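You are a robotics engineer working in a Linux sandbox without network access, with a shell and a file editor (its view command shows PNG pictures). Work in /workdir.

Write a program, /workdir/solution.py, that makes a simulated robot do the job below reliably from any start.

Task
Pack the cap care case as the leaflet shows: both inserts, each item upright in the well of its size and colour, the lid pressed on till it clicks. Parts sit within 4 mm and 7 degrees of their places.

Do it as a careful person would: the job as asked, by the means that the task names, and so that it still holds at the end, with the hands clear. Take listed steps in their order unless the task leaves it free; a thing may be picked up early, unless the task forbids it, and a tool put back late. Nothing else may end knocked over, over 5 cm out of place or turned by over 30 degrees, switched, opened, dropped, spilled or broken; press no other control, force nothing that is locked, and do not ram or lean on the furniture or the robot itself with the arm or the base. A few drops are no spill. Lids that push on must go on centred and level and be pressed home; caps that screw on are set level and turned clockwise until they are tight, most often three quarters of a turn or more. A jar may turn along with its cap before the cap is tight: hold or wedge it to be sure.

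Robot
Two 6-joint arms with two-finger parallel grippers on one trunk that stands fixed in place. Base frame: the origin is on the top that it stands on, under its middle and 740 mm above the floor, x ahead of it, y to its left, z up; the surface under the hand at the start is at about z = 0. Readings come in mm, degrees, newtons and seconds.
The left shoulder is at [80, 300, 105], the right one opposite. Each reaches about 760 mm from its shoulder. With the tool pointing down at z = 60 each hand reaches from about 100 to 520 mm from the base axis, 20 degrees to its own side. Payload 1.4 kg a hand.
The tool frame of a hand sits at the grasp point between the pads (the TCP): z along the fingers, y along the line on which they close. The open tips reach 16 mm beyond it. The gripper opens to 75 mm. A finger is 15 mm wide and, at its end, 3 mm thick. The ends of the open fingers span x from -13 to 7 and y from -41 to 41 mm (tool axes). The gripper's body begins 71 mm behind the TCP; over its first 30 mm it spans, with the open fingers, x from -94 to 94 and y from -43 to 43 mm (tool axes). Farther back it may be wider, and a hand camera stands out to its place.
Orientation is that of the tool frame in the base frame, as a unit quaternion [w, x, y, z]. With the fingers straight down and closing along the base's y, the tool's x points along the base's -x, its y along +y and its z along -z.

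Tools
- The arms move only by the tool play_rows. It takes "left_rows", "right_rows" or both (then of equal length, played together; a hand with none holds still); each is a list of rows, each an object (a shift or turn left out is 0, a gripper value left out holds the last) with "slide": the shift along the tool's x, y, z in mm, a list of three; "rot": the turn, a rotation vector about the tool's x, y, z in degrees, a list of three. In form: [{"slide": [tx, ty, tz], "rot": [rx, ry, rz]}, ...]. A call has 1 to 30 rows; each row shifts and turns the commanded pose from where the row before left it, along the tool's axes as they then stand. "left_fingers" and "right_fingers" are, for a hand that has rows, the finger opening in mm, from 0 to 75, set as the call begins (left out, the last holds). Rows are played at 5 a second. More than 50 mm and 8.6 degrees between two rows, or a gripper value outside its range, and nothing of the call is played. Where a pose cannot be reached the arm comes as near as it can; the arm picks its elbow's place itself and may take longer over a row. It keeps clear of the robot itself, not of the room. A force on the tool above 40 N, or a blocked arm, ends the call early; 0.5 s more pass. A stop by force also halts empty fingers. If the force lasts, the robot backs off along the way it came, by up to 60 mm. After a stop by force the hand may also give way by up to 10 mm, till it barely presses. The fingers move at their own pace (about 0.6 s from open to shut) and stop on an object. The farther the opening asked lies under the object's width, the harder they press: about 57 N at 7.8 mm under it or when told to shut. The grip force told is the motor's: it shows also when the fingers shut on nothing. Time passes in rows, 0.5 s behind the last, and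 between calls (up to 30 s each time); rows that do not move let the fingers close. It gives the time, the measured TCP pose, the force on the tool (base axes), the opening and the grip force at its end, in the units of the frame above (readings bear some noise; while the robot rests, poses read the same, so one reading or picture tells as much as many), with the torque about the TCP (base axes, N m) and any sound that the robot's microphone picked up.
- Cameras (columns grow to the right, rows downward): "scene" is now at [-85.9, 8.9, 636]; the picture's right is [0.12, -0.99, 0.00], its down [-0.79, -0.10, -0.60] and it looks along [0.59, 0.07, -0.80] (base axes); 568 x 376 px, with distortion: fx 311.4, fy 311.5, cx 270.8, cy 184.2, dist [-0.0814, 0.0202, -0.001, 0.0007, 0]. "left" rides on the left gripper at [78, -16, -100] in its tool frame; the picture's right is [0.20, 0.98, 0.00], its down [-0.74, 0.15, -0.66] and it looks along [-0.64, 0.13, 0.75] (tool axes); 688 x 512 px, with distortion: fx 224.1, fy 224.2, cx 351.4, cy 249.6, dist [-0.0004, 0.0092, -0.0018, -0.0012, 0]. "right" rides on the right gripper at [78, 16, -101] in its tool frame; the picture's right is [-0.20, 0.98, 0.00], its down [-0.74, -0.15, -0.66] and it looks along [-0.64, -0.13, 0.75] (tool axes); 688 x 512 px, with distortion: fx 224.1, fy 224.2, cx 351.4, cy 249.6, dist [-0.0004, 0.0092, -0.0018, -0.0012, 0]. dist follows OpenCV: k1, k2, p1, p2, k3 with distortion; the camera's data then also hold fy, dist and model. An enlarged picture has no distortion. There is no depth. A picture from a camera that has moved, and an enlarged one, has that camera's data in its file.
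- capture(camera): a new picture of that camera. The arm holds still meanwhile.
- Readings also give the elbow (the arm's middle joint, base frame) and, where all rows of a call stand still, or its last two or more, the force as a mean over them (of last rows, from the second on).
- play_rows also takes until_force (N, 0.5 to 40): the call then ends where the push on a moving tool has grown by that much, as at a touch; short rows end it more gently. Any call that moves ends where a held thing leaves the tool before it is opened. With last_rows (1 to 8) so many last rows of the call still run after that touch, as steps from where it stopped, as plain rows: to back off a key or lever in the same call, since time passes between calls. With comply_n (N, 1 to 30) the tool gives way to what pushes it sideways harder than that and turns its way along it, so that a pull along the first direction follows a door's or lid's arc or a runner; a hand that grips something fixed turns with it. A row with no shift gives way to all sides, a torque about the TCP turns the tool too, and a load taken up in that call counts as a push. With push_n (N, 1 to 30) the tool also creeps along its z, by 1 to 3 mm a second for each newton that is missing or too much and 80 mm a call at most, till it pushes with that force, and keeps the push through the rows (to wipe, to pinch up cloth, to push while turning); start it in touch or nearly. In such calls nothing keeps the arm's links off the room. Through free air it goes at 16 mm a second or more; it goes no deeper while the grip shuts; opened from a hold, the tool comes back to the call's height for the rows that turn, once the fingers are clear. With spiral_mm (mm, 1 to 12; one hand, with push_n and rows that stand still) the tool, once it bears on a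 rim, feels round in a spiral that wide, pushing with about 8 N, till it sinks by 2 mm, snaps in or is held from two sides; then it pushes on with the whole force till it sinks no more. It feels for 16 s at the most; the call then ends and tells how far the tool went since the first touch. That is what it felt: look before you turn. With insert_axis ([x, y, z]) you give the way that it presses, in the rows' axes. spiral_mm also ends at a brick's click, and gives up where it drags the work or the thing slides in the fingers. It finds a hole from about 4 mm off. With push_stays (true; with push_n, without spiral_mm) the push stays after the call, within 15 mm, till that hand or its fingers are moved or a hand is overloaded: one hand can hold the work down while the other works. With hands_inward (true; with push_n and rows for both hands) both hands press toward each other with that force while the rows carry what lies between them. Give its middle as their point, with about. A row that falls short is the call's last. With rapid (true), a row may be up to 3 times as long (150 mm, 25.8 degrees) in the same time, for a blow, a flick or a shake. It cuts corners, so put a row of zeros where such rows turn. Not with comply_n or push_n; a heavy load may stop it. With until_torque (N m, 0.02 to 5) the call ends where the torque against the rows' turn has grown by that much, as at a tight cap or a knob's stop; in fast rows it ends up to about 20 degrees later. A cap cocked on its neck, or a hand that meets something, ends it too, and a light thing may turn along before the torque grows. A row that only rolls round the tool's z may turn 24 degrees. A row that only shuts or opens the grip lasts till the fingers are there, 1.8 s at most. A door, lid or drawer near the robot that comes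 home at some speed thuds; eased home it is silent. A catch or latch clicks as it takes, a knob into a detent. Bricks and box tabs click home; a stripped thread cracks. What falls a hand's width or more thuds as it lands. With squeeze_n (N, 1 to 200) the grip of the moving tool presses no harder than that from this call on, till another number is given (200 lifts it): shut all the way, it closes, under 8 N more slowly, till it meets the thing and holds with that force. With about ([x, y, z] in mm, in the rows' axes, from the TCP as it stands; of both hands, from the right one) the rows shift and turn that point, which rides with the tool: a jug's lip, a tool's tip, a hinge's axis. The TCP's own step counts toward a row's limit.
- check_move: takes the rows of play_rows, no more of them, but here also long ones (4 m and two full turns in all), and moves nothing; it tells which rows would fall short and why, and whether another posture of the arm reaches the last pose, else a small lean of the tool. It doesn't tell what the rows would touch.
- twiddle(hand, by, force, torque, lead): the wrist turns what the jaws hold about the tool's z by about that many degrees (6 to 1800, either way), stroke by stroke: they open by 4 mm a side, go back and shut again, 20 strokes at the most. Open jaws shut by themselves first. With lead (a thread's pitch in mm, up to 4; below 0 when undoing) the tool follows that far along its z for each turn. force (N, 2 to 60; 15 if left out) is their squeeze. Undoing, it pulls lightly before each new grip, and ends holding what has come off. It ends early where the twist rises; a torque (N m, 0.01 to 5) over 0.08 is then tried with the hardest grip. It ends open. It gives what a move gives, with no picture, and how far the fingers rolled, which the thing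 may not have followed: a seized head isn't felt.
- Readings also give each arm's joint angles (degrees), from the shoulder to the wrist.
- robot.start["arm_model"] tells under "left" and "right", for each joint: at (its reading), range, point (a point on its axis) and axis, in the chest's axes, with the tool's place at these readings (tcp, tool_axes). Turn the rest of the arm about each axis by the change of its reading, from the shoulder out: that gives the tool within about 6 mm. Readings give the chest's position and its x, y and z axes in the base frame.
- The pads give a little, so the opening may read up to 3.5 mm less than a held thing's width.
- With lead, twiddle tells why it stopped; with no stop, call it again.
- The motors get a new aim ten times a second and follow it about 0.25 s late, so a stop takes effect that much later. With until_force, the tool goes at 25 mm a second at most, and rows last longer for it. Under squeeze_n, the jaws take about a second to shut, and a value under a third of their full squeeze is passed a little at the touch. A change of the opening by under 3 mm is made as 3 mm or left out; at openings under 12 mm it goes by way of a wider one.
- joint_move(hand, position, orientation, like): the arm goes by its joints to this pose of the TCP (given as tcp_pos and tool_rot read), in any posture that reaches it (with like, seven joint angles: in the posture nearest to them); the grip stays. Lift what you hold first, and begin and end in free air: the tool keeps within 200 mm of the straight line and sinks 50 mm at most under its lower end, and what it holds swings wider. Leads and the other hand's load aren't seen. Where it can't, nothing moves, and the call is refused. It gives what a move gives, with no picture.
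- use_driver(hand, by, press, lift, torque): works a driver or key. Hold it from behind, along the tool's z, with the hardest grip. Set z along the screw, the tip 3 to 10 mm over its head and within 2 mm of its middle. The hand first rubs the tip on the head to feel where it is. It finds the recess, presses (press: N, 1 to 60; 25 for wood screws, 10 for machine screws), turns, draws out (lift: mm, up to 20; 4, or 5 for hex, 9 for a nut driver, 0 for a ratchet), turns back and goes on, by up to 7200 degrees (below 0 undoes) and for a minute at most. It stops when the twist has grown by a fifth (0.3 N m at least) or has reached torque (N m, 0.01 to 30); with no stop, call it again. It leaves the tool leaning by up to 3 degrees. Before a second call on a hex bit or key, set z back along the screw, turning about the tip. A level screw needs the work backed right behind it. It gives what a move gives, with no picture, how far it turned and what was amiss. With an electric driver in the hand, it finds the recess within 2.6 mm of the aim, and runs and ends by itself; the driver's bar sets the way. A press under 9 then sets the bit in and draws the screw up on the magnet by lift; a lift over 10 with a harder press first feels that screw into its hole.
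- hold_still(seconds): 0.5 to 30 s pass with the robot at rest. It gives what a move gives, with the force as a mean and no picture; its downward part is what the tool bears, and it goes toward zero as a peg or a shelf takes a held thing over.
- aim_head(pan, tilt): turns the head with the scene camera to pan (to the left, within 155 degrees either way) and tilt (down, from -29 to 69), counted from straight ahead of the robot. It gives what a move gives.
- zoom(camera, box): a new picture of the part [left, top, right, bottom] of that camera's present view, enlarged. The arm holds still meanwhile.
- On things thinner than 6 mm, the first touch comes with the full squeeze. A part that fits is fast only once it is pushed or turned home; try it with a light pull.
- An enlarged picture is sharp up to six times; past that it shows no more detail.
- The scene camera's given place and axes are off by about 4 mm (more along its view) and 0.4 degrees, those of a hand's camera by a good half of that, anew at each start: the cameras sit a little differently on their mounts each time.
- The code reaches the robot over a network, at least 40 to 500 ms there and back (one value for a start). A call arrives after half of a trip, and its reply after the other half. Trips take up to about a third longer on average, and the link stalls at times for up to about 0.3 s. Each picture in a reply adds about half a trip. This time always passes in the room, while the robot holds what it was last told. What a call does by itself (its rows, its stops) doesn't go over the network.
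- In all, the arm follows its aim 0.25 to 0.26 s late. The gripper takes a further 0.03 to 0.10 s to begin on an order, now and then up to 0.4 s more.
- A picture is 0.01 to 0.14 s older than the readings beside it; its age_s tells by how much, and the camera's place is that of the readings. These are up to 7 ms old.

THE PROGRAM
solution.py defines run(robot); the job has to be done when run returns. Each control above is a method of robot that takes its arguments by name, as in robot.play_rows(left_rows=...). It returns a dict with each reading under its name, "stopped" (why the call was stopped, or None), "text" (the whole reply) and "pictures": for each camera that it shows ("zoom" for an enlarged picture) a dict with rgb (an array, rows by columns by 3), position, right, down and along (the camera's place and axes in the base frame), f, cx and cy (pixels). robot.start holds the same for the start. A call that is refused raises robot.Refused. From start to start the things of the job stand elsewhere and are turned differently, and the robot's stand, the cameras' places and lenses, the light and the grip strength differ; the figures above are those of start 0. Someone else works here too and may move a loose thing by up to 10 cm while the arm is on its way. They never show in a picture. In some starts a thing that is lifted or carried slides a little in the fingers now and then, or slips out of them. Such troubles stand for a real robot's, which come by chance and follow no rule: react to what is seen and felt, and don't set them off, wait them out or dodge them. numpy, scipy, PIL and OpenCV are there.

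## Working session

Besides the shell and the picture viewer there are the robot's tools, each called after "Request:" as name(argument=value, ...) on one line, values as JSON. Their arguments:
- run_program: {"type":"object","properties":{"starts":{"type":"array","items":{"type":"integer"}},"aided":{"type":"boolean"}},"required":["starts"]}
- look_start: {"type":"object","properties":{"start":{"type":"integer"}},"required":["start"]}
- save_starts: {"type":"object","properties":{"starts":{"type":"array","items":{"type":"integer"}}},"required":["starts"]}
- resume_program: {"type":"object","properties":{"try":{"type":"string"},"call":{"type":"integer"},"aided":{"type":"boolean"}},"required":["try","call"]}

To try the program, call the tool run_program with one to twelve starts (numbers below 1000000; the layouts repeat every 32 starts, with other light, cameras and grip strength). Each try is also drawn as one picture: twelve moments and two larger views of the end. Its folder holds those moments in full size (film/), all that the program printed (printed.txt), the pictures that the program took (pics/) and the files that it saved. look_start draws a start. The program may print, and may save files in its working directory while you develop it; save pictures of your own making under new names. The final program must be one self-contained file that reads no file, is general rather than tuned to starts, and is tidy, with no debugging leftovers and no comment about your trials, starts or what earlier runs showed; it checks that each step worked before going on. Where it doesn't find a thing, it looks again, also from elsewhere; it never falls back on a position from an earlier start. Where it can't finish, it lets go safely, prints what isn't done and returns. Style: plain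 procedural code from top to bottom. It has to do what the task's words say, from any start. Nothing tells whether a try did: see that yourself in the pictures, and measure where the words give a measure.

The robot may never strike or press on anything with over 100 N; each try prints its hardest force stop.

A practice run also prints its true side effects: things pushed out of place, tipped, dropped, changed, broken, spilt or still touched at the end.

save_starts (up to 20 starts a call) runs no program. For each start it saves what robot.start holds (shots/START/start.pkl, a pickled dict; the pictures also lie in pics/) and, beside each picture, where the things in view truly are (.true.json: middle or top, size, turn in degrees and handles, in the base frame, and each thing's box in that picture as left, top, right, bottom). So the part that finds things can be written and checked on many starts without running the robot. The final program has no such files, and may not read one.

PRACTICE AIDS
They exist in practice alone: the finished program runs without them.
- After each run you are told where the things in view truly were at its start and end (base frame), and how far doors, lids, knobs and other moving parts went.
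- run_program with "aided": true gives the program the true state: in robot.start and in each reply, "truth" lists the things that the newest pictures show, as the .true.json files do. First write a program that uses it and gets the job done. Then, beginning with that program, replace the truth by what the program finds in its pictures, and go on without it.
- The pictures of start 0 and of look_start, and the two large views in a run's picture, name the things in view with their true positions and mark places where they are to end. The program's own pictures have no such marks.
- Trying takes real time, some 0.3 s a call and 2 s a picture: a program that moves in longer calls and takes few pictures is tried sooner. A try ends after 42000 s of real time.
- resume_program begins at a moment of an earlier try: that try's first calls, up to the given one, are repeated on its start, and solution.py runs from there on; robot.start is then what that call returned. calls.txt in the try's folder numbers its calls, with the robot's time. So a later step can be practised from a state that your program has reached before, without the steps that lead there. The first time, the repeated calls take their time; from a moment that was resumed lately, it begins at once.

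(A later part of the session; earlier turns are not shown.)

```bash
cd /workdir && cat src/65_plan.py src/60_move.py
```

```text
# ---------------------------------------------------------------- choosing grips

TILTS = (-38, -30, -22, -12, 0, 8, 16, 24, 31, 38, 44, 50)
STEEP_TILTS = (-120, -105, -90, -72, -55, -48, -41, -35, 44, 50, 55, 61, 75, 90, 105, 120)
LEANS = (0, -8, 8, -16, 16, -23, 23, -30, 30)
GAPE, SLIM, RELEASE = 16.0, 9.0, 7.0  # by how much the fingers open wider than a thing
NEVER = 1e3


def turns_of(name):
    """The turns that leave a thing alike, as a column."""
    return standing(0, 0, np.arange(0, 360, SHAPES[name]['period'] or 15))[:, None]


def grips_of(name):
    """Tool poses in a thing's axes, by turn and by kind; each kind's width and cost.

    The tool tilts about the line on which the fingers close. On a handle it may also lean across that line, to reach farther.
    """
    shape = SHAPES[name]
    if name in BAYS:
        holds = [(yaw, INSERT_TOP, 12, lean, 0.0) for yaw in (90, 270) for lean in LEANS]
        holds += [(yaw, INSERT_TOP, 32, 0, 1.5) for yaw in (0, 180)]
    elif name == 'case lid':
        holds = [(0, LID_TOP, 24, lean, 0.0) for lean in LEANS]
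    elif shape['b']:
        holds = [(yaw, INSERT_TOP + up, 2 * shape[side], 0, cost + up / 6) for up in (0, 5)
                 for yaw, side, cost in ((90, 'a', 0.0), (0, 'b', 3.5 if name == 'felt brush' else 0.8))]
    elif ITEMS[name][6] == 'bottle':
        holds = [(0, 30, 30, 0, 0.0), (0, 55, 20.6, 0, 1.2)]
    else:
        holds = [(0, max(INSERT_TOP, shape['height'] - 32) + up, 2 * shape['a'], 0, up / 6) for up in (0, 5)]
    poses, widths, costs = [], [], []
    for (yaw, level, width, lean, cost), tilt in itertools.product(holds, TILTS):
        turn = grip_turn(0, tilt)
        tips = pose([0, 0, level + 3.5 + (width / 2 + 6.5) * abs(np.sin(np.radians(lean)))], spin(2, yaw) @ spin(0, lean))
        poses.append(tips @ pose(-(FINGER_POINTS @ turn[2]).min() * UP, turn))
        widths.append(width)
        costs.append(cost + ((tilt - 5) / 35) ** 2 + lean ** 2 / 130)
    return SimpleNamespace(poses=turns_of(name) @ np.array(poses), widths=np.array(widths), costs=np.array(costs))


def fallen_grips(name):
    """Like grips_of, for a thing on its side: steep ones, with the fingertips past its middle and short of the table."""
    shape = SHAPES[name]
    sides = [(0, shape['a'], shape['b'] or shape['a'])] + [(90, shape['b'], shape['a'])] * bool(shape['b'])
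    levels = shape['height'] / 2, shape['height'] - 10
    poses, widths, costs = [], [], []
    for (yaw, half, across), tilt, level, depth in itertools.product(sides, STEEP_TILTS, levels, (1, 0.55)):
        turn, side = grip_turn(0, tilt), np.sign(tilt)
        tips = FINGER_POINTS[FINGER_POINTS[:, 2] > 0] @ turn.T
        place = side * (depth * min(half - 1.5, 12) - (side * tips[:, 0]).max()), 0, level - (turn @ [-1, 0, 10])[2]
        poses.append(standing(0, 0, yaw) @ pose(place, turn))
        widths.append(20.6 if 'bottle' in name and level > 60 else 2 * across)
        costs.append(3.0 * (abs(tilt) > 62) + 4 * (1 - depth))
    return SimpleNamespace(poses=turns_of(name) @ np.array(poses), widths=np.array(widths), costs=np.array(costs))


def aloft(job, hand, name, tool, grip, rise):
    """The pose of a tool with a thing in its grip, raised so far.

    Where the wrist can't bend for that, the thing hangs aslant. A leaning grip is drawn farther up and in, so that it may swing.
    """
    shape, frame = SHAPES[name], tool @ inverse(grip)
    foot = list(itertools.product((-shape['a'], shape['a']), (-shape['b'], shape['b']), [0]))
    ease = np.clip(1.6 * (joints_for(job, hand, lifted(tool, rise))[..., 3:4] - 80), 0, 18)
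    axis = unit(np.cross(tool[..., :3, 3] - arm_base(hand), UP))
    held = pose(frame[..., :3, 3]) @ nudge(np.concatenate([0 * axis, ease * axis], -1)) @ pose(rot=frame[..., :3, :3])
    dip = carry(frame, foot)[..., 2].min(-1) - carry(held, foot)[..., 2].min(-1)
    swing = 0.7 * shape['b'] * np.abs(grip[..., 2, 1:2]) * (UP + np.cross(axis, UP))
    return pose((rise + dip)[..., None] * UP + swing) @ held @ grip


def backed_off(name, tool, share=1.0):
    """The tool drawn up, square to the line on which the fingers close, till they are clear of the thing."""
    across = tool[..., :3, 1]
    return pose(share * (58 if 'bottle' in name else 40 if name in ITEMS else 33) * unit(UP - across * across[..., 2:])) @ tool


def rise_of(name, frame, solids):
    """How far a thing has to go straight up from this pose to be free of what stands round it."""
    body, rises = body_balls(name), np.array([22.0, 33, 43, 55, 67, 79, 97])
    gaps = gaps_of(carry(pose(np.outer(rises, UP)) @ frame, body[:, :3]), body[:, 3], solids, 11.5)
    return rises[np.argmax(gaps - rises / 200)]


def strain(job, hand, name, tools):
    """The joint angles at tool poses and on the way back from them, and how awkward these are."""
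    joints = joints_for(job, hand, np.array([backed_off(name, tools, share) for share in (0, 0.5, 1)]))
    spare = workable(hand, joints)
    costs = (np.maximum(20 - spare[:2], 0) ** 2).mean(0) / 60 + (joints[0, ..., 5] / 110) ** 2 + ((joints[0, ..., 4] - 90) / 50) ** 2
    return joints, np.where(spare.min(0) > 2, costs, NEVER)


def station(job, hand, name, grips, frame, gape, kinds=True):
    """What it costs to take a thing, or to let it go, at this pose: for each kind of grip, at its best turn."""
    solids = obstacles(job, hand, [name])
    itself = [bounded(moved_planes(frame, planes)) for planes in SHAPES[name]['solids']]
    rise, tools = rise_of(name, frame, solids), frame @ grips.poses
    joints, costs = strain(job, hand, name, tools)
    joints = np.concatenate([joints, [joints_for(job, hand, aloft(job, hand, name, tools, grips.poses, rise))]])
    if gape == RELEASE:
        costs += (np.maximum(150 - lean_of(tools), 0) / 10) ** 2 + 75 * tools[..., 2, 1] ** 2
    costs = np.where(kinds & (workable(hand, joints[-1]) > 2), costs, NEVER)
    for width in set(grips.widths):
        for stage in range(4):
            pick = (costs < NEVER) & (grips.widths == width)
            if pick.any():
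                balls = hand_balls(hand, width + gape * (stage < 3))
                costs[pick] += NEVER * (clearance(job, hand, joints[stage, pick], balls, solids + itself * (stage < 3)) < 1)
        pick = (costs < NEVER) & (grips.widths == width)
        if pick.any():
            balls = hand_balls(hand, width + gape)
            room = clearance(job, hand, joints_for(job, hand, lifted(tools[pick], 6)), balls, solids)
            elbow_room = body_gap(job, hand, joints[:, pick], balls).min(0)
            costs[pick] += np.maximum(9.5 - room, 0) / 3 + np.maximum(16 - elbow_room, 0) / 2
    costs += 2.5 * sum(np.abs(joints[0] - failed).max(-1) < 12 for arm, failed in job.mishaps if arm == hand) ** 2
    best = costs.argmin(0), np.arange(len(grips.widths))
    return SimpleNamespace(hand=hand, frame=frame, rise=rise, gape=gape, costs=costs[best], grips=grips.poses[best],
                           at=joints[0][best], above=joints[-1][best])


def place_of(name):
    """What a thing is to end on, and its pose there."""
    if name in ITEMS:
        return ITEMS[name][0], standing(*ITEMS[name][1:3])
    return 'care case', standing(BAYS[name], 0, 0, CASE_FLOOR) if name in BAYS else standing(0, 0, 0, LID_SEAT)


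def best_leg(job, name, grips, pairs, parent):
    """The cheapest way to carry a thing between a pair of stations for which a route is found."""
    options = [(grips.costs[kind] + take.costs[kind] + put.costs[kind], kind, take, put) for take, put in pairs for kind in range(len(grips.costs))]
    routes = 0
    for cost, kind, take, put in sorted(options, key=lambda option: option[0])[:20]:
        if cost >= NEVER or routes == 3:
            break
        hand, grip, width = take.hand, take.grips[kind], grips.widths[kind]
        balls, solids = loaded_balls(hand, width, name, grip), obstacles(job, hand, [name])
        ends = np.array([take.above[kind], put.above[kind]])
        if clearance(job, hand, ends[int(job.parents[name] == hand):], balls, solids).min() < 2:
            continue
        routes += 1
        if route(job, hand, *ends, balls, solids) is not None:
            target = inverse(where(job, parent)) @ put.frame @ put.grips[kind] @ inverse(grip)
            return SimpleNamespace(name=name, hand=hand, grip=grip, width=width, gape=take.gape, lift=take.rise,
                                   rise=put.rise, parent=parent, target=target, cost=cost, start=take.at[kind], end=put.at[kind])
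    return None


def stopovers(job, name, rest):
    """Poses where a thing may rest so for a while, the room round each, and what it then rides on."""
    shape, grid = SHAPES[name], table_grid(5)
    points = grid.reshape(-1, 3) + 8 * UP
    free = cv2.resize(job.bare, grid.shape[1::-1]).ravel() > -0.5
    case = moved_planes(where(job, 'care case'), box_planes((-154, -99, 0), (154, 99, CASE_TOP)))
    for planes in STAND + TURRETS + job.walls + solids_of(job, set(job.frames) - {name}) + [case]:
        free &= (planes[:, :3] @ points.T - planes[:, 3:]).max(0) > 0
    distance = 5 * cv2.distanceTransform(np.uint8(free.reshape(grid.shape[:2])), cv2.DIST_L2, 5) - 3
    x, y, _ = grid[::4, ::4][distance[::4, ::4] > min(shape['a'], shape['b'] or shape['a'])].T
    yaws = np.arange(0, (shape['period'] or 1) if lean_of(rest) < 45 else 360, 15 if name in LARGE else 30)
    frames = standing(x[:, None], y[:, None], yaws).reshape(-1, 4, 4) @ rest
    frames = frames[np.minimum(*[norm(frames[:, :2, 3] - arm_base(hand)[:2]) for hand in HANDS]) < 560]
    sizes = itertools.product((1, 0.6, 0.2), [0]) if name in LARGE else itertools.product([1], (0, shape['height']))
    outline = np.vstack([contour(shape['a'] * part, shape['b'] * part, 12)[0] + height * UP for part, height in sizes])
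    room = probe(distance, (carry(frames, outline) - grid[0, 0])[..., 1::-1] / 5).min(-1)
    frames, room = frames[room > 8], np.minimum(room[room > 8], 60)
    bays = [standing(x, 0, turn, CASE_FLOOR) for insert, x in BAYS.items() for turn in (0, 180) if name in BAYS and insert not in job.packed]
    frames = np.concatenate([frames, where(job, 'care case') @ np.reshape(bays, (-1, 4, 4))])
    return frames, np.r_[room, [8] * len(bays)], [None] * len(room) + ['care case'] * len(bays)


def hope_of(job, name, grips, ends, frames):
    """A quick guess at the cost of a leg between one of some stations and each of many poses."""
    hope = np.full(len(frames), NEVER)
    for end in ends:
        kinds = np.argsort(end.costs + grips.costs)[:min(10, (end.costs < NEVER).sum())]
        near = norm(frames[:, :2, 3] - arm_base(end.hand)[:2]) < 600
        if len(kinds) and near.any():
            costs = strain(job, end.hand, name, frames[near, None, None] @ grips.poses[::1 + len(grips.poses) // 12, kinds])[1].min(1)
            hope[near] = np.minimum(hope[near], (costs + end.costs[kinds] + grips.costs[kinds]).min(1))
    return hope


def relay(job, name, grips, takes, rest, later, puts, least):
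    """The best leg to a stopover, counting the leg from there to the puts in one of the later grips; None unless under least."""
    frames, room, parents = stopovers(job, name, rest)
    chosen = np.flatnonzero((np.random.default_rng(0).random(len(frames)) < 2500 / len(frames)) | (room == 8))
    frames, room, best = frames[chosen], room[chosen], None
    hope = hope_of(job, name, grips, takes, frames) + hope_of(job, name, later, puts, frames) + 20 / room
    for _ in range(25):
        if not len(hope) or hope.min() >= least:
            break
        index = np.argmin(hope)
        frame, parent = frames[index], parents[chosen[index]]
        hope[(norm(frames[:, :3, 3] - frame[:3, 3]) < 45) & (norm(frames[:, :3, :3] - frame[:3, :3]).max(-1) < 0.35)] = NEVER
        onward = 20 / room[index] + min((station(job, put.hand, name, later, frame, GAPE, put.costs < NEVER).costs + put.costs + later.costs).min()
                                        for put in puts)
        if onward < least:
            pairs = [(take, station(job, take.hand, name, grips, frame, RELEASE if parent else GAPE, take.costs < NEVER)) for take in takes]
            leg = best_leg(job, name, grips, pairs, parent)
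            if leg and leg.cost + onward < least:
                best, least = leg, leg.cost + onward - 1.5
    return best


def plan(job, name, onward=True):
    """The next leg of a thing's way to its place: straight there if it can be, else to where it can be taken anew.

    A thing that can't go on so, or isn't to, is put where it is easy to take, if it is held or lies on its side.
    """
    usual, frame, holder, best = grips_of(name), where(job, name), job.parents[name], None
    rests = rests_of(name)
    rest = rests[0] if lean_of(frame) < 60 else max(rests, key=lambda rest: abs(rest[2, :2] @ frame[2, :2]))
    grips = later = usual if rest is rests[0] else fallen_grips(name)
    if holder in HANDS:
        grip = inverse(frame) @ true_tool(job, holder)
        grips = SimpleNamespace(poses=turns_of(name) @ grip, widths=np.array([job.openings[holder] + 1]), costs=np.zeros(1))
        takes = [SimpleNamespace(hand=holder, rise=0, gape=0, costs=np.zeros(1), grips=[grip], at=[None], above=[job.joints[holder]])]
    else:
        for gape in (GAPE, SLIM):
            takes = [station(job, hand, name, grips, frame, gape) for hand in HANDS]
            if min(take.costs.min() for take in takes) < 6:
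                break
    if onward:
        parent, local = place_of(name)
        place = where(job, parent) @ local
        best = best_leg(job, name, grips, [(take, station(job, take.hand, name, grips, place, RELEASE)) for take in takes], parent)
        if not best or best.cost > 6:
            puts = [station(job, hand, name, usual, place, RELEASE) for hand in HANDS]
            best = relay(job, name, grips, takes, rests[0], usual, puts, best.cost - 1 - 10 * (name in PENS) if best else NEVER) or best
    if not best and (holder in HANDS or rest is not rests[0]):
        anywhere = [SimpleNamespace(hand=hand, costs=NEVER * (later.costs > 2)) for hand in HANDS]
        best = relay(job, name, grips, takes, rest, later, anywhere, NEVER)
    return best


# ---------------------------------------------------------------- moving


def take_reply(job, reply):
    job.reply = reply
    job.clicked |= any(sound in str(reply.get('heard')) for sound in ('snap', 'click'))
    for hand in HANDS:
        note_joints(job, hand, tool_read(reply, hand))
        job.openings[hand] = reply[hand + '_opening']


def play(job, hand, aims, **options):
    """Command the tool through these poses; false if the robot stopped on the way or fell short.

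    job.aims keeps the commanded axes, in which rows count, and the place that the tool has truly got to.
    """
    if 'fingers' in options:
        options[hand + '_fingers'] = float(np.clip(options.pop('fingers'), 0, 75))
    for first in range(0, len(aims), 30):
        rows, last = [], job.aims[hand]
        for aim in aims[first:first + 30]:
            step = step_of(inverse(last) @ aim).round(1)
            rows.append(dict(slide=step[:3].tolist(), rot=step[3:].tolist()))
            last = last @ nudge(step)
        try:
            take_reply(job, job.robot.play_rows(**{hand + '_rows': rows}, **options))
        except job.robot.Refused:
            return False
        miss = step_of(inverse(last) @ tool_read(job.reply, hand))
        job.aims[hand] = last @ nudge(np.r_[miss[:3], miss[3:] * (0.2 if norm(miss[3:]) < 3 else 1)])
        if job.reply['stopped'] or norm(miss[:3]) > 25 or norm(miss[3:]) > 10:
            return False
    return True


def glide(job, hand, tools, pace, **options):
    """Take the tool in straight lines through these true poses, or as near as it reaches, by so many mm a row."""
    aims, read = [job.aims[hand]], tool_of(hand, job.joints[hand])
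    for goal in tool_of(hand, np.clip(joints_for(job, hand, np.reshape(tools, (-1, 4, 4))), LOW, HIGH)):
        step = step_of(inverse(read) @ goal)
        count = int(max(norm(step[:3]) / pace, norm(step[3:]) / 4)) + 1
        aims += list(aims[-1] @ nudge(np.outer(np.arange(1, count + 1) / count, step)))
        read = goal
    return play(job, hand, aims[1:], **options)


def follow(job, hand, waypoints, **options):
    """Go by the joints through these joint angles, slowing down at each."""
    aims, last = [], joints_of(hand, job.aims[hand])
    for joints in waypoints:
        count = len(joint_line(hand, last, joints)) + 2
        shares = np.cumsum(np.r_[0.35, 0.7, np.ones(max(count - 3, 0)), 0.7, 0.25])
        aims += list(tool_of(hand, last + np.outer(shares / shares[-1], joints - last)))
        last = joints
    return play(job, hand, aims, **options)


def held_balls(job, hand, opening):
    for name in job.frames:
        if job.parents[name] == hand:
            return loaded_balls(hand, opening, name, inverse(where(job, name)) @ true_tool(job, hand)), [name]
    return hand_balls(hand, opening), []


def travel(job, hand, goal, berth=0.0, **options):
    """Take an arm along a free way to these joint angles, with the other one parked.

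    With a berth, it stops short of them where the gap round it falls under that.
    """
    if goal is not job.park and not park(job, other_hand(hand)):
        return False
    balls, held = held_balls(job, hand, max(job.openings[hand], options.get('fingers', 0)))
    solids, goal = obstacles(job, hand, held, now=True), np.clip(goal, LOW, HIGH)
    way = route(job, hand, job.joints[hand], goal, balls, solids)
    if way is not None and berth:
        line = np.concatenate([np.linspace(a, b, 41)[1:] for a, b in zip([job.joints[hand], *way], way)])
        away = norm(tool_of(hand, line)[:, :3, 3] - tool_of(hand, goal)[:3, 3])
        last = np.argmax(np.append((clearance(job, hand, line, balls, solids) < berth)[1:] & (away[1:] < 90), True))
        way = [*way[:last // 40], line[last]]
    return way is not None and follow(job, hand, way, **options)


def park(job, *hands):
    return all([parked(job, hand) or travel(job, hand, job.park) for hand in hands])
```

```bash
cd /workdir && cat src/20_shapes.py src/30_arm.py
```

```text
# ---------------------------------------------------------------- what the things look like

COLOURS = {
    'wood': (170, 135, 90), 'orange': (225, 115, 48), 'green': (88, 140, 82), 'blue': (75, 108, 170),
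    'purple': (130, 80, 150), 'pink': (230, 130, 145), 'yellow': (235, 190, 58), 'teal': (52, 147, 142),
    'black': (52, 50, 48), 'red': (220, 68, 57), 'tan': (210, 170, 112), 'white': (240, 226, 203),
    'cream': (245, 220, 175), 'brown': (128, 85, 54), 'grey': (150, 145, 138), 'slate': (118, 116, 114),
    'felt': (64, 98, 67), 'navy': (62, 72, 98), 'hole': (40, 23, 11), 'dark': (36, 33, 30), 'rack': (185, 140, 85),
    'steel': (125, 130, 150), 'paper': (185, 165, 140), 'print': (72, 72, 56),
}
SIDE_LIGHT = np.array([0.6, 0.54, 0.48])
UP = np.array([0.0, 0.0, 1.0])
INSERT_TOP, CASE_FLOOR, CASE_TOP, LID_TOP, LID_SEAT, RACK_TOP = 20.0, 6.0, 32.0, 72.0, 19.0, 24.0
BAYS = {'grey insert': -74.5, 'green insert': 74.5}
RIM = 4.2

# name: insert, x and y of the well, half sizes (a radius where the second is 0), colour, form
ITEMS = {
    'balm jar': ('grey insert', 42.1, 61.1, 19, 0, 'purple', 'jar'),
    'paste jar': ('grey insert', 42.1, 0, 19, 0, 'pink', 'jar'),
    'wax jar': ('grey insert', 42.1, -61.1, 19, 0, 'yellow', 'jar'),
    'proofer bottle': ('grey insert', -42.1, 61.1, 15, 0, 'orange', 'bottle'),
    'rinse bottle': ('grey insert', -42.1, 0, 15, 0, 'green', 'bottle'),
    'wash bottle': ('grey insert', -42.1, -61.1, 15, 0, 'blue', 'bottle'),
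    'lint refill': ('green insert', 51.5, 61.1, 17, 0, 'white', 'roll'),
    'stain soap': ('green insert', 51.5, 0, 11, 23, 'cream', 'block'),
    'felt brush': ('green insert', 51.5, -61.1, 11, 23, 'brown', 'brush'),
    'sweatband tape': ('green insert', 0.3, 61.1, 20, 0, 'tan', 'roll'),
    'suede eraser': ('green insert', 0.3, -61.1, 9, 18, 'grey', 'block'),
    'teal fabric pen': ('green insert', -50.5, 68.5, 7, 0, 'teal', 'pen'),
    'purple fabric pen': ('green insert', -50.5, 22.8, 7, 0, 'purple', 'pen'),
    'black fabric pen': ('green insert', -50.5, -22.8, 7, 0, 'black', 'pen'),
    'red fabric pen': ('green insert', -50.5, -68.5, 7, 0, 'red', 'pen'),
}


def contour(a, b, spacing, inset=0.0):
    """Points and outward normals round a circle (b = 0) or a rectangle, short of its corners by inset."""
    if b == 0:
        turn = np.linspace(0, 2 * np.pi, max(16, round(2 * np.pi * round(a) / spacing)), endpoint=False)
        normals = np.stack([np.cos(turn), np.sin(turn), 0 * turn], -1)
        return a * normals, normals
    points, normals = [], []
    for side, (out, half) in enumerate([(a, b), (b, a)] * 2):
        count = max(2, round(2 * round(half) / spacing))
        along = ((np.arange(count) + 0.5) / count * 2 - 1) * (half - inset)
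        rot = spin(2, 90 * side)
        points.append(np.stack([out + 0 * along, along, 0 * along], -1) @ rot.T)
        normals.append(np.tile(rot[:, 0], (count, 1)))
    return np.vstack(points), np.vstack(normals)


def tone(colour, upward=1.0):
    """The tone of a colour on a face that looks upward by so much."""
    light = SIDE_LIGHT + (1 - SIDE_LIGHT) * np.clip(upward, 0, 1)
    return np.log(light * colour + 20)


def add_edge(shape, points, face, other, across=None, radius=0.0, colours=None, weight=1.0):
    """An edge between two faces, or a change of colour on one face in the direction across."""
    face, other = np.broadcast_to(face, points.shape), np.broadcast_to(other, points.shape)
    across = unit(face + other) if across is None else np.broadcast_to(across, points.shape)
    along = unit(np.cross(face, across))
    contrast = unit(tone(COLOURS[colours[1]]) - tone(COLOURS[colours[0]])) if colours else np.zeros(3)
    rest = np.tile([*contrast, radius, weight], (len(points), 1))
    shape['edges'].append(np.hstack([points, along, across, face, other, rest]))


def add_spots(shape, points, normals, colour):
    shape['spots'].append(np.hstack(np.broadcast_arrays(points, normals, COLOURS[colour])))


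def add_solid(shape, a, b, low, high, x=0.0, y=0.0):
    """An upright prism as the planes that bound it: a normal and an offset each."""
    sides = 16 if b == 0 else 4
    normals = np.vstack([spin(2, np.arange(sides) * 360 / sides)[:, :, 0], UP, -UP])
    reach = [a] * sides if b == 0 else [a, b, a, b]
    shape['solids'].append(np.c_[normals, normals @ [x, y, 0] + [*reach, high, -low]])


def add_part(shape, a, b, low, high, radius, spacing, foot=True, crease=0.3):
    """A cylinder or box with rounded edges; its foot is left out where it stands on another part."""
    add_solid(shape, a, b, low, high)
    points, normals = contour(a - radius, b and b - radius, spacing, 1.0)
    add_edge(shape, points + (high - radius) * UP, UP, normals, radius=radius, weight=crease)
    if foot:
        add_edge(shape, points + (low + radius) * UP, -UP, normals, radius=radius, weight=crease)
    heights = np.linspace(low + radius + 1, high - radius - 1, max(2, round((high - low) / spacing)))
    if b == 0:
        shape['flanks'].append((a, heights))
    for sx, sy in itertools.product((-1, 1), (-1, 1)) if b else ():
        corner = np.array([sx * (a - radius), sy * (b - radius), 0])
        add_edge(shape, corner + heights[:, None] * UP, [sx, 0, 0], [0, sy, 0], radius=radius, weight=crease)


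def add_band(shape, a, b, heights, colour):
    points, normals = contour(a, b, 9, 3)
    for height in heights:
        add_spots(shape, points + height * UP, normals, colour)


def add_stripe(shape, radius, height, below, above):
    points, normals = contour(radius, 0, 2.5)
    add_edge(shape, points + height * UP, normals, normals, UP, colours=(below, above))


def add_top(shape, a, b, height, colour, spacing=5):
    add_spots(shape, contour(a, b, spacing)[0] + height * UP, UP, colour)


def new_shape(a, b, height, period, patch):
    """period: the turn after which it looks the same; patch: height, half sizes and colour of its top."""
    return dict(a=a, b=b, height=height, period=period, patch=patch, edges=[], flanks=[], spots=[], solids=[], clear=0,
                shrink=1.2, middle=height / 2 * UP, extent=norm([a, b, height / 2]))


def item_shape(a, b, colour, form):
    height = {'bottle': 77.5, 'pen': 80, 'roll': 60 if colour == 'white' else 42}.get(form, 44)
    shape = new_shape(a, b, height, 180 if b else 0, (height, a, b, colour))
    if form == 'jar':
        add_part(shape, a, 0, 0, height, 2.5, 2.5)
        add_top(shape, 13, 0, height, colour)
        add_band(shape, a, 0, (10, 36), colour)
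        for level, colours in ((5.1, ('white', colour)), (27, (colour, 'white')), (30.6, ('white', colour))):
            add_stripe(shape, a, level, *colours)
    elif form == 'bottle':
        shape['patch'] = (height, 11, 0, colour)
        add_part(shape, 15.1, 0, 0, 57.7, 5, 2.5, foot=False, crease=0)
        points, normals = contour(a - 1.5, 0, 2.5)
        add_edge(shape, points + 1.5 * UP, -UP, normals, radius=1.5, weight=0)
        add_part(shape, 10.3, 0, 63, height, 1.5, 2.5, foot=False)
        add_top(shape, 6, 0, height, colour)
        add_band(shape, 11, 0, (69,), colour)
        add_band(shape, a, 0, (12, 51), colour)
        add_band(shape, a, 0, (25, 43), 'white')
        add_stripe(shape, a, 23, colour, 'white')
        add_stripe(shape, a, 49, 'white', colour)
    elif form == 'pen':
        add_part(shape, 6.9, 0, 0, height, 2, 2.0, crease=0)
        add_top(shape, 2, 0, height, colour)
        add_band(shape, a, 0, (56, 70), colour)
        add_band(shape, a, 0, (12, 30, 40), 'white')
        add_stripe(shape, a, 46.2, 'white', colour)
    elif form == 'roll':
        shape['patch'] = (height, 9, 0, 'hole')
        add_part(shape, a, 0, 0, height, 1.4, 2.5)
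        points, normals = contour(10, 0, 2.0)
        add_edge(shape, points + height * UP, UP, UP, normals, colours=('hole', colour))
        add_top(shape, 5, 0, height, 'hole')
        add_top(shape, a / 2 + 5.5, 0, height, colour, 4)
        add_band(shape, a, 0, (15, height - 12), colour)
    elif form == 'block':
        add_part(shape, a, b, 0, height, 1.5, 2.5, crease=0.5)
        add_top(shape, a / 2, b - 5, height, colour)
        add_band(shape, a, b, (12, 38), colour)
    else:
        shape['shrink'] = 2.0
        add_part(shape, a, b, 21.3, height, 6, 2.5, foot=False, crease=0)
        add_part(shape, a - 1, b - 1, 0, 21.3, 2.0, 4.0, crease=0)
        add_top(shape, a / 2, b - 6, height, colour)
        add_band(shape, a, b, (33,), colour)
        add_band(shape, a - 1, b - 1, (10,), 'dark')
    return shape


def insert_shape(name, body):
    """A slab with a handle in its middle and a coloured rim round each well."""
    shape = new_shape(72, 92, 42, 360, (INSERT_TOP, 72, 92, body))
    add_part(shape, 72, 92, 0, INSERT_TOP, 0.0, 9.0)
    add_solid(shape, 6, 16, INSERT_TOP, 42)
    for insert, x, y, a, b, colour, _ in ITEMS.values():
        if insert != name:
            continue
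        for grow, colours in ((1, ('dark', colour)), (1 + RIM, (colour, body))):
            points, normals = contour(a + grow, b and b + grow, 4.0, 1.0)
            inside = np.abs(points[:, 0] + x) < 71
            add_edge(shape, points[inside] + [x, y, INSERT_TOP], UP, UP, normals[inside], colours=colours)
        points = contour(a + 1 + RIM / 2, b and b + 1 + RIM / 2, 10)[0]
        add_spots(shape, points + [x, y, INSERT_TOP], UP, colour)
    for x, y in itertools.product((-17 if body == 'slate' else -32, -68), range(-80, 81, 16)):
        add_spots(shape, np.array([[x, y, INSERT_TOP]]), UP, body)
    return shape


def case_shape():
    """A base with a ledge for the lid, a tapering lip with a bright top, and a rib between the bays."""
    shape = new_shape(154, 99, CASE_TOP, 180, (CASE_TOP / 2, 154, 99, 'navy'))
    shape['shrink'] = 0.9
    ledge, rib = 18.5, 16.2
    for sign in (-1, 1):
        add_solid(shape, 1.5, 95.7, 0, CASE_TOP, x=sign * 149)
        add_solid(shape, 150.5, 1.5, 0, CASE_TOP, y=sign * 94.2)
        add_solid(shape, 3.25, 99, 0, ledge, x=sign * 150.75)
        add_solid(shape, 154, 3.15, 0, ledge, y=sign * 95.85)
    add_solid(shape, 1.3, 92.6, 0, rib)
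    points, normals = contour(153.8, 98.6, 7, 8)
    add_edge(shape, points, -UP, normals, weight=0)
    add_edge(shape, points + ledge * UP, UP, normals, weight=0.3)
    points, normals = contour(148.6, 93.75, 6, 5)
    taper = unit(normals + 0.65 * UP)
    add_edge(shape, points - 0.45 * normals + CASE_TOP * UP, UP, UP, normals, colours=('navy', 'steel'), weight=0.7)
    add_edge(shape, points + 0.45 * normals + CASE_TOP * UP, taper, taper, normals, colours=('steel', 'navy'), weight=0.7)
    add_edge(shape, points + 0.45 * normals + CASE_TOP * UP, UP, taper, weight=0)
    add_edge(shape, points + 1.9 * normals + (CASE_TOP - 2.3) * UP, taper, normals, weight=0)
    points, normals = contour(147.4, 92.6, 9, 6)
    add_edge(shape, points + CASE_FLOOR * UP, UP, UP, normals, weight=0.3)
    points, normals = contour(1.3, 90, 7)
    sides = normals[:, 0] ** 2 > 0.5
    add_edge(shape, points[sides] + rib * UP, UP, normals[sides], weight=0)
    for x in (-120, -75, -30, 30, 75, 120):
        add_spots(shape, np.array([[x, y, CASE_FLOOR] for y in (-70, -25, 25, 70)], float), UP, 'navy')
    return shape


def lid_shape():
    """A clear box that tapers toward its top, with a handle."""
    shape = new_shape(154, 99, 94, 180, (94, 45, 12, 'navy'))
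    shape['clear'], shape['shrink'] = 1, 1.6
    add_part(shape, 152.5, 97.4, 0, 71, 0.0, 6.0, foot=False, crease=0.15)
    points, normals = contour(154, 99, 6, 5)
    add_edge(shape, points, -UP, normals, weight=0)
    add_part(shape, 45, 12, LID_TOP, 94, 4.5, 2.5, crease=0)
    add_top(shape, 34, 4, 94, 'navy')
    add_band(shape, 45, 12, (86,), 'navy')
    return shape


def rack_shape():
    shape = new_shape(90, 20, RACK_TOP, 180, None)
    add_part(shape, 90, 20, 0, RACK_TOP, 0.0, 5.0, crease=1.0)
    add_top(shape, 85, 15, RACK_TOP, 'rack', 15)
    return shape


def leaflet_shape():
    """A board that leans back; its own origin lies under the dark picture at its lower right."""
    board = pose([-23.5, 100, 0], spin(1, -60))
    shape = new_shape(75, 210, 257, 360, (40, 22, 52, 'print'))
    shape['middle'] = carry(board, [[148.5, 0, 0]])[0]
    face = board[:3, 2]
    shape['solids'].append(moved_planes(board, box_planes((-3, -210, -12), (297, 210, 0))))
    points, normals = contour(148.5, 210, 12, 4)
    low = points[:, 0] < 0
    add_edge(shape, carry(board, points[low] + [148.5, 0, 0]), face, face, normals[low] @ board[:3, :3].T, weight=0.5)
    points, normals = contour(34.2, 53.5, 5, 2)
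    add_edge(shape, carry(board, points + [46.3, -101, 0]), face, face, normals @ board[:3, :3].T, colours=('print', 'paper'))
    for x, y in itertools.product((25, 47, 69), (-140, -115, -85, -60)):
        add_spots(shape, carry(board, [[x, y, 0]]), UP, 'print')
    for x, y in itertools.product((20, 45, 70), (-185, -25, 25, 180)):
        add_spots(shape, carry(board, [[x, y, 0]]), UP, 'paper')
    return shape


def stacked(shape):
    return {**shape, 'edges': np.vstack(shape['edges']), 'spots': np.vstack(shape['spots'])}


SHAPES = {name: stacked(shape) for name, shape in {
    **{name: item_shape(*row[3:]) for name, row in ITEMS.items()},
    'grey insert': insert_shape('grey insert', 'slate'), 'green insert': insert_shape('green insert', 'felt'),
    'care case': case_shape(), 'case lid': lid_shape(), 'pen rack': rack_shape(), 'leaflet': leaflet_shape()}.items()}


# ---------------------------------------------------------------- the arms

HANDS = {'left': -1, 'right': 1}
LOW = np.array([-148.0, -88, 17, -88, 2, -118])
HIGH = np.array([173.0, 118, 175, 88, 178, 118])
WRIST_TO_TCP = np.array([44.0, 0.0, 166.3])
DOWN = np.diag([-1.0, 1.0, -1.0])
UPPER_ARM, FOREARM, FOREARM_CRANK = 264.0, np.hypot(245, 60), np.arctan2(60, 245)


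def arm_base(hand):
    return np.array([60.0, -300.0 * HANDS[hand], 105.0])


def links(hand, joints):
    """The poses of the five links and of the tool, for one set of joint angles or for many."""
    side, q = HANDS[hand], np.moveaxis(np.asarray(joints, float), -1, 0)
    turret = pose(arm_base(hand), spin(2, side * q[0]))
    upper = turret @ pose([20, 0, 0], spin(1, q[1]))
    fore = upper @ pose([0, 0, UPPER_ARM], spin(1, q[2] - 90))
    wrist = fore @ pose([245, 0, 60], spin(1, q[3] - 90))
    neck = wrist @ pose([0, 0, -74], DOWN @ spin(0, side * (q[4] - 90)))
    return turret, upper, fore, wrist, neck, neck @ pose(rot=spin(2, side * q[5])) @ pose(WRIST_TO_TCP)


def tool_of(hand, joints):
    return links(hand, joints)[-1]


def joints_of(hand, tool):
    """The joint angles for tool poses; out of reach, the elbow's angle falls under its limit."""
    side, rot = HANDS[hand], tool[..., :3, :3]
    centre = tool[..., :3, 3] - rot @ WRIST_TO_TCP - arm_base(hand)
    swing = np.degrees(np.arctan2(centre[..., 1], centre[..., 0]))
    rot = spin(2, -swing) @ rot
    lean = np.degrees(np.arcsin(np.clip(-rot[..., 1, 2], -1, 1)))
    pitch = np.degrees(np.arctan2(-rot[..., 0, 2], -rot[..., 2, 2]))
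    rest = np.swapaxes(spin(1, pitch) @ DOWN @ spin(0, lean), -1, -2) @ rot
    out = norm(centre[..., :2]) - 20 + 74 * np.sin(np.radians(pitch))
    up = centre[..., 2] + 74 * np.cos(np.radians(pitch))
    cosine = (out ** 2 + up ** 2 - UPPER_ARM ** 2 - FOREARM ** 2) / (2 * UPPER_ARM * FOREARM)
    bend = np.arccos(np.clip(cosine, -1, 1))
    shoulder = np.degrees(np.arctan2(out, up) - np.arctan2(FOREARM * np.sin(bend), UPPER_ARM + FOREARM * np.cos(bend)))
    elbow = np.degrees(bend + FOREARM_CRANK)
    return np.stack([side * swing, shoulder, np.where(cosine > 1, -100 * cosine, elbow),
                     wrap(pitch + 180 - shoulder - elbow), 90 + side * lean, side * yaw_of(rest)], -1)


def slack(joints):
    """How many degrees the joints stay short of their limits and the elbow short of straight."""
    return np.minimum(joints - np.maximum(LOW, [-148, -88, 24, -88, 12, -118]), np.minimum(HIGH, [173, 118, 175, 88, 168, 118]) - joints).min(-1)


def grip_turn(yaw, tilt):
    """The tool's axes: fingers down and closing across yaw, then tilted toward yaw about the line they close on."""
    return spin(2, yaw) @ spin(1, -np.asarray(tilt, float)) @ DOWN


def tool_read(reply, hand):
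    w, x, y, z = reply[hand + '_tool_rot']
    return pose(reply[hand + '_tcp_pos'], Rotation.from_quat([x, y, z, w]).as_matrix())


def joint_line(hand, start, goal, length=40.0, angle=7.0):
    """Joint angles from start to goal, in steps that move the tool by that length and angle at most."""
    tools = tool_of(hand, np.linspace(start, goal, 25))
    steps = step_of(inverse(tools[:-1]) @ tools[1:])
    count = 24 * max(norm(steps[:, :3]).max() / length, norm(steps[:, 3:]).max() / angle)
    return np.linspace(start, goal, int(count) + 2)[1:]


def gravity(hand, joints):
    """The torque (N m) that the arm's own weight puts on joints 2 to 5."""
    turret, upper, fore, wrist, neck, tool = links(hand, joints)
    pivots = [frame[..., :3, 3] for frame in (upper, fore, wrist, neck)]
    centres = [(a + b) / 2 for a, b in zip(pivots, pivots[1:])] + [carry(tool, [[-38, 0, -90]])[..., 0, :]]
    axes = [turret[..., :3, 1]] * 3 + [HANDS[hand] * neck[..., :3, 0]]
    torques = []
    for j in range(4):
        lever = sum(mass * (centre - pivots[j]) for mass, centre in zip((1.4, 1.0, 0.8, 0.6)[j:], centres[j:]))
        torques.append(0.00981 * (lever[..., 0] * axes[j][..., 1] - lever[..., 1] * axes[j][..., 0]))
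    return np.stack(torques, -1)


def ball_row(start, end, radius, count):
    return np.c_[np.linspace(start, end, count), np.full(count, radius)]


# The finger from tip to root: z in the tool's axes, x of its back edge, thickness. Its front edge is at x = 7.
FINGER = np.array([[16, -9, 3], [6, -13, 4], [-4, -19, 6], [-12, -25, 7.5], [-20, -32, 9], [-30, -42, 12],
                   [-40, -52, 16], [-50, -68, 21], [-60, -95, 26], [-72, -95, 30]], float)
FINGER_POINTS = np.array([(x, y, z) for z, back, thick in FINGER for y in (0, thick)
                          for x in np.linspace(back, 7, int((7 - back) / (9 if z > -35 else 14)) + 2)])
FINGER_PLANES = np.unique(ConvexHull(FINGER_POINTS).equations.round(4), axis=0) * [1, 1, 1, -1]
PALM_BALLS = np.vstack([ball_row((-85, y, -85), (-4, y, -85), 15, 6) for y in (-36, -12, 12, 36)]
                       + [ball_row((-44, 0, -166), (-44, 0, -115), 34, 3)])
LINK_BALLS = [np.zeros((0, 4)), ball_row((0, 0, 120), (0, 0, 264), 42, 5), ball_row((30, 0, 50), (245, 0, 60), 40, 7),
              np.vstack([ball_row((0, 0, -35), (0, 0, -74), 42, 2), ball_row((45, 0, -74), (75, 0, -74), 37, 2)]), np.zeros((0, 4))]
LINK_BOXES = [(0, box_planes((-34, -34, -105), (34, 34, -35))), (0, box_planes((-20, -42, -40), (50, 42, 30))),
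              (1, box_planes((-22, -28, 0), (22, 28, 240))), (2, box_planes((-40, -40, -32), (32, 40, 60))),
              (2, box_planes((0, -25, 38), (275, 25, 85))), (3, box_planes((-35, -35, -105), (35, 35, 0))),
              (3, box_planes((35, -32, -106), (100, 32, -42))), (4, box_planes((-30, -30, 0), (30, 30, 70)))]
TURRETS = [box_planes(arm_base(hand) - (55, 55, 105), arm_base(hand) + 55) for hand in HANDS]
STAND = [box_planes((-45, -45, 0), (45, 45, 60)), box_planes((-120, -25, 0), (10, 25, 200)),
         box_planes((22, 198, -5), (98, 402, 8)), box_planes((22, -402, -5), (98, -198, 8))]
MAST = box_planes((-200, -40, 150), (-80, 40, 700))


def hand_balls(hand, opening):
    """The gripper and its camera as balls (x, y, z, radius) in the tool's axes."""
    finger = np.c_[FINGER_POINTS + [0, opening / 2, 0], np.zeros(len(FINGER_POINTS))]
    lens = (84, 16 * HANDS[hand], -107)
    return np.vstack([finger, finger * [1, -1, 1, 1], PALM_BALLS, [[*lens, 21]], ball_row((-10, 0, -150), lens, 9, 7)])


def hand_solids(opening):
    """The fingers and the palm as solids in the tool's axes."""
    finger = FINGER_PLANES + np.outer(FINGER_PLANES[:, 1], [0, 0, 0, opening / 2])
    half = max(50, opening / 2 + 30)
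    return [finger, finger * [1, -1, 1, 1], box_planes((-100, -half, -101), (11, half, -70))]
```

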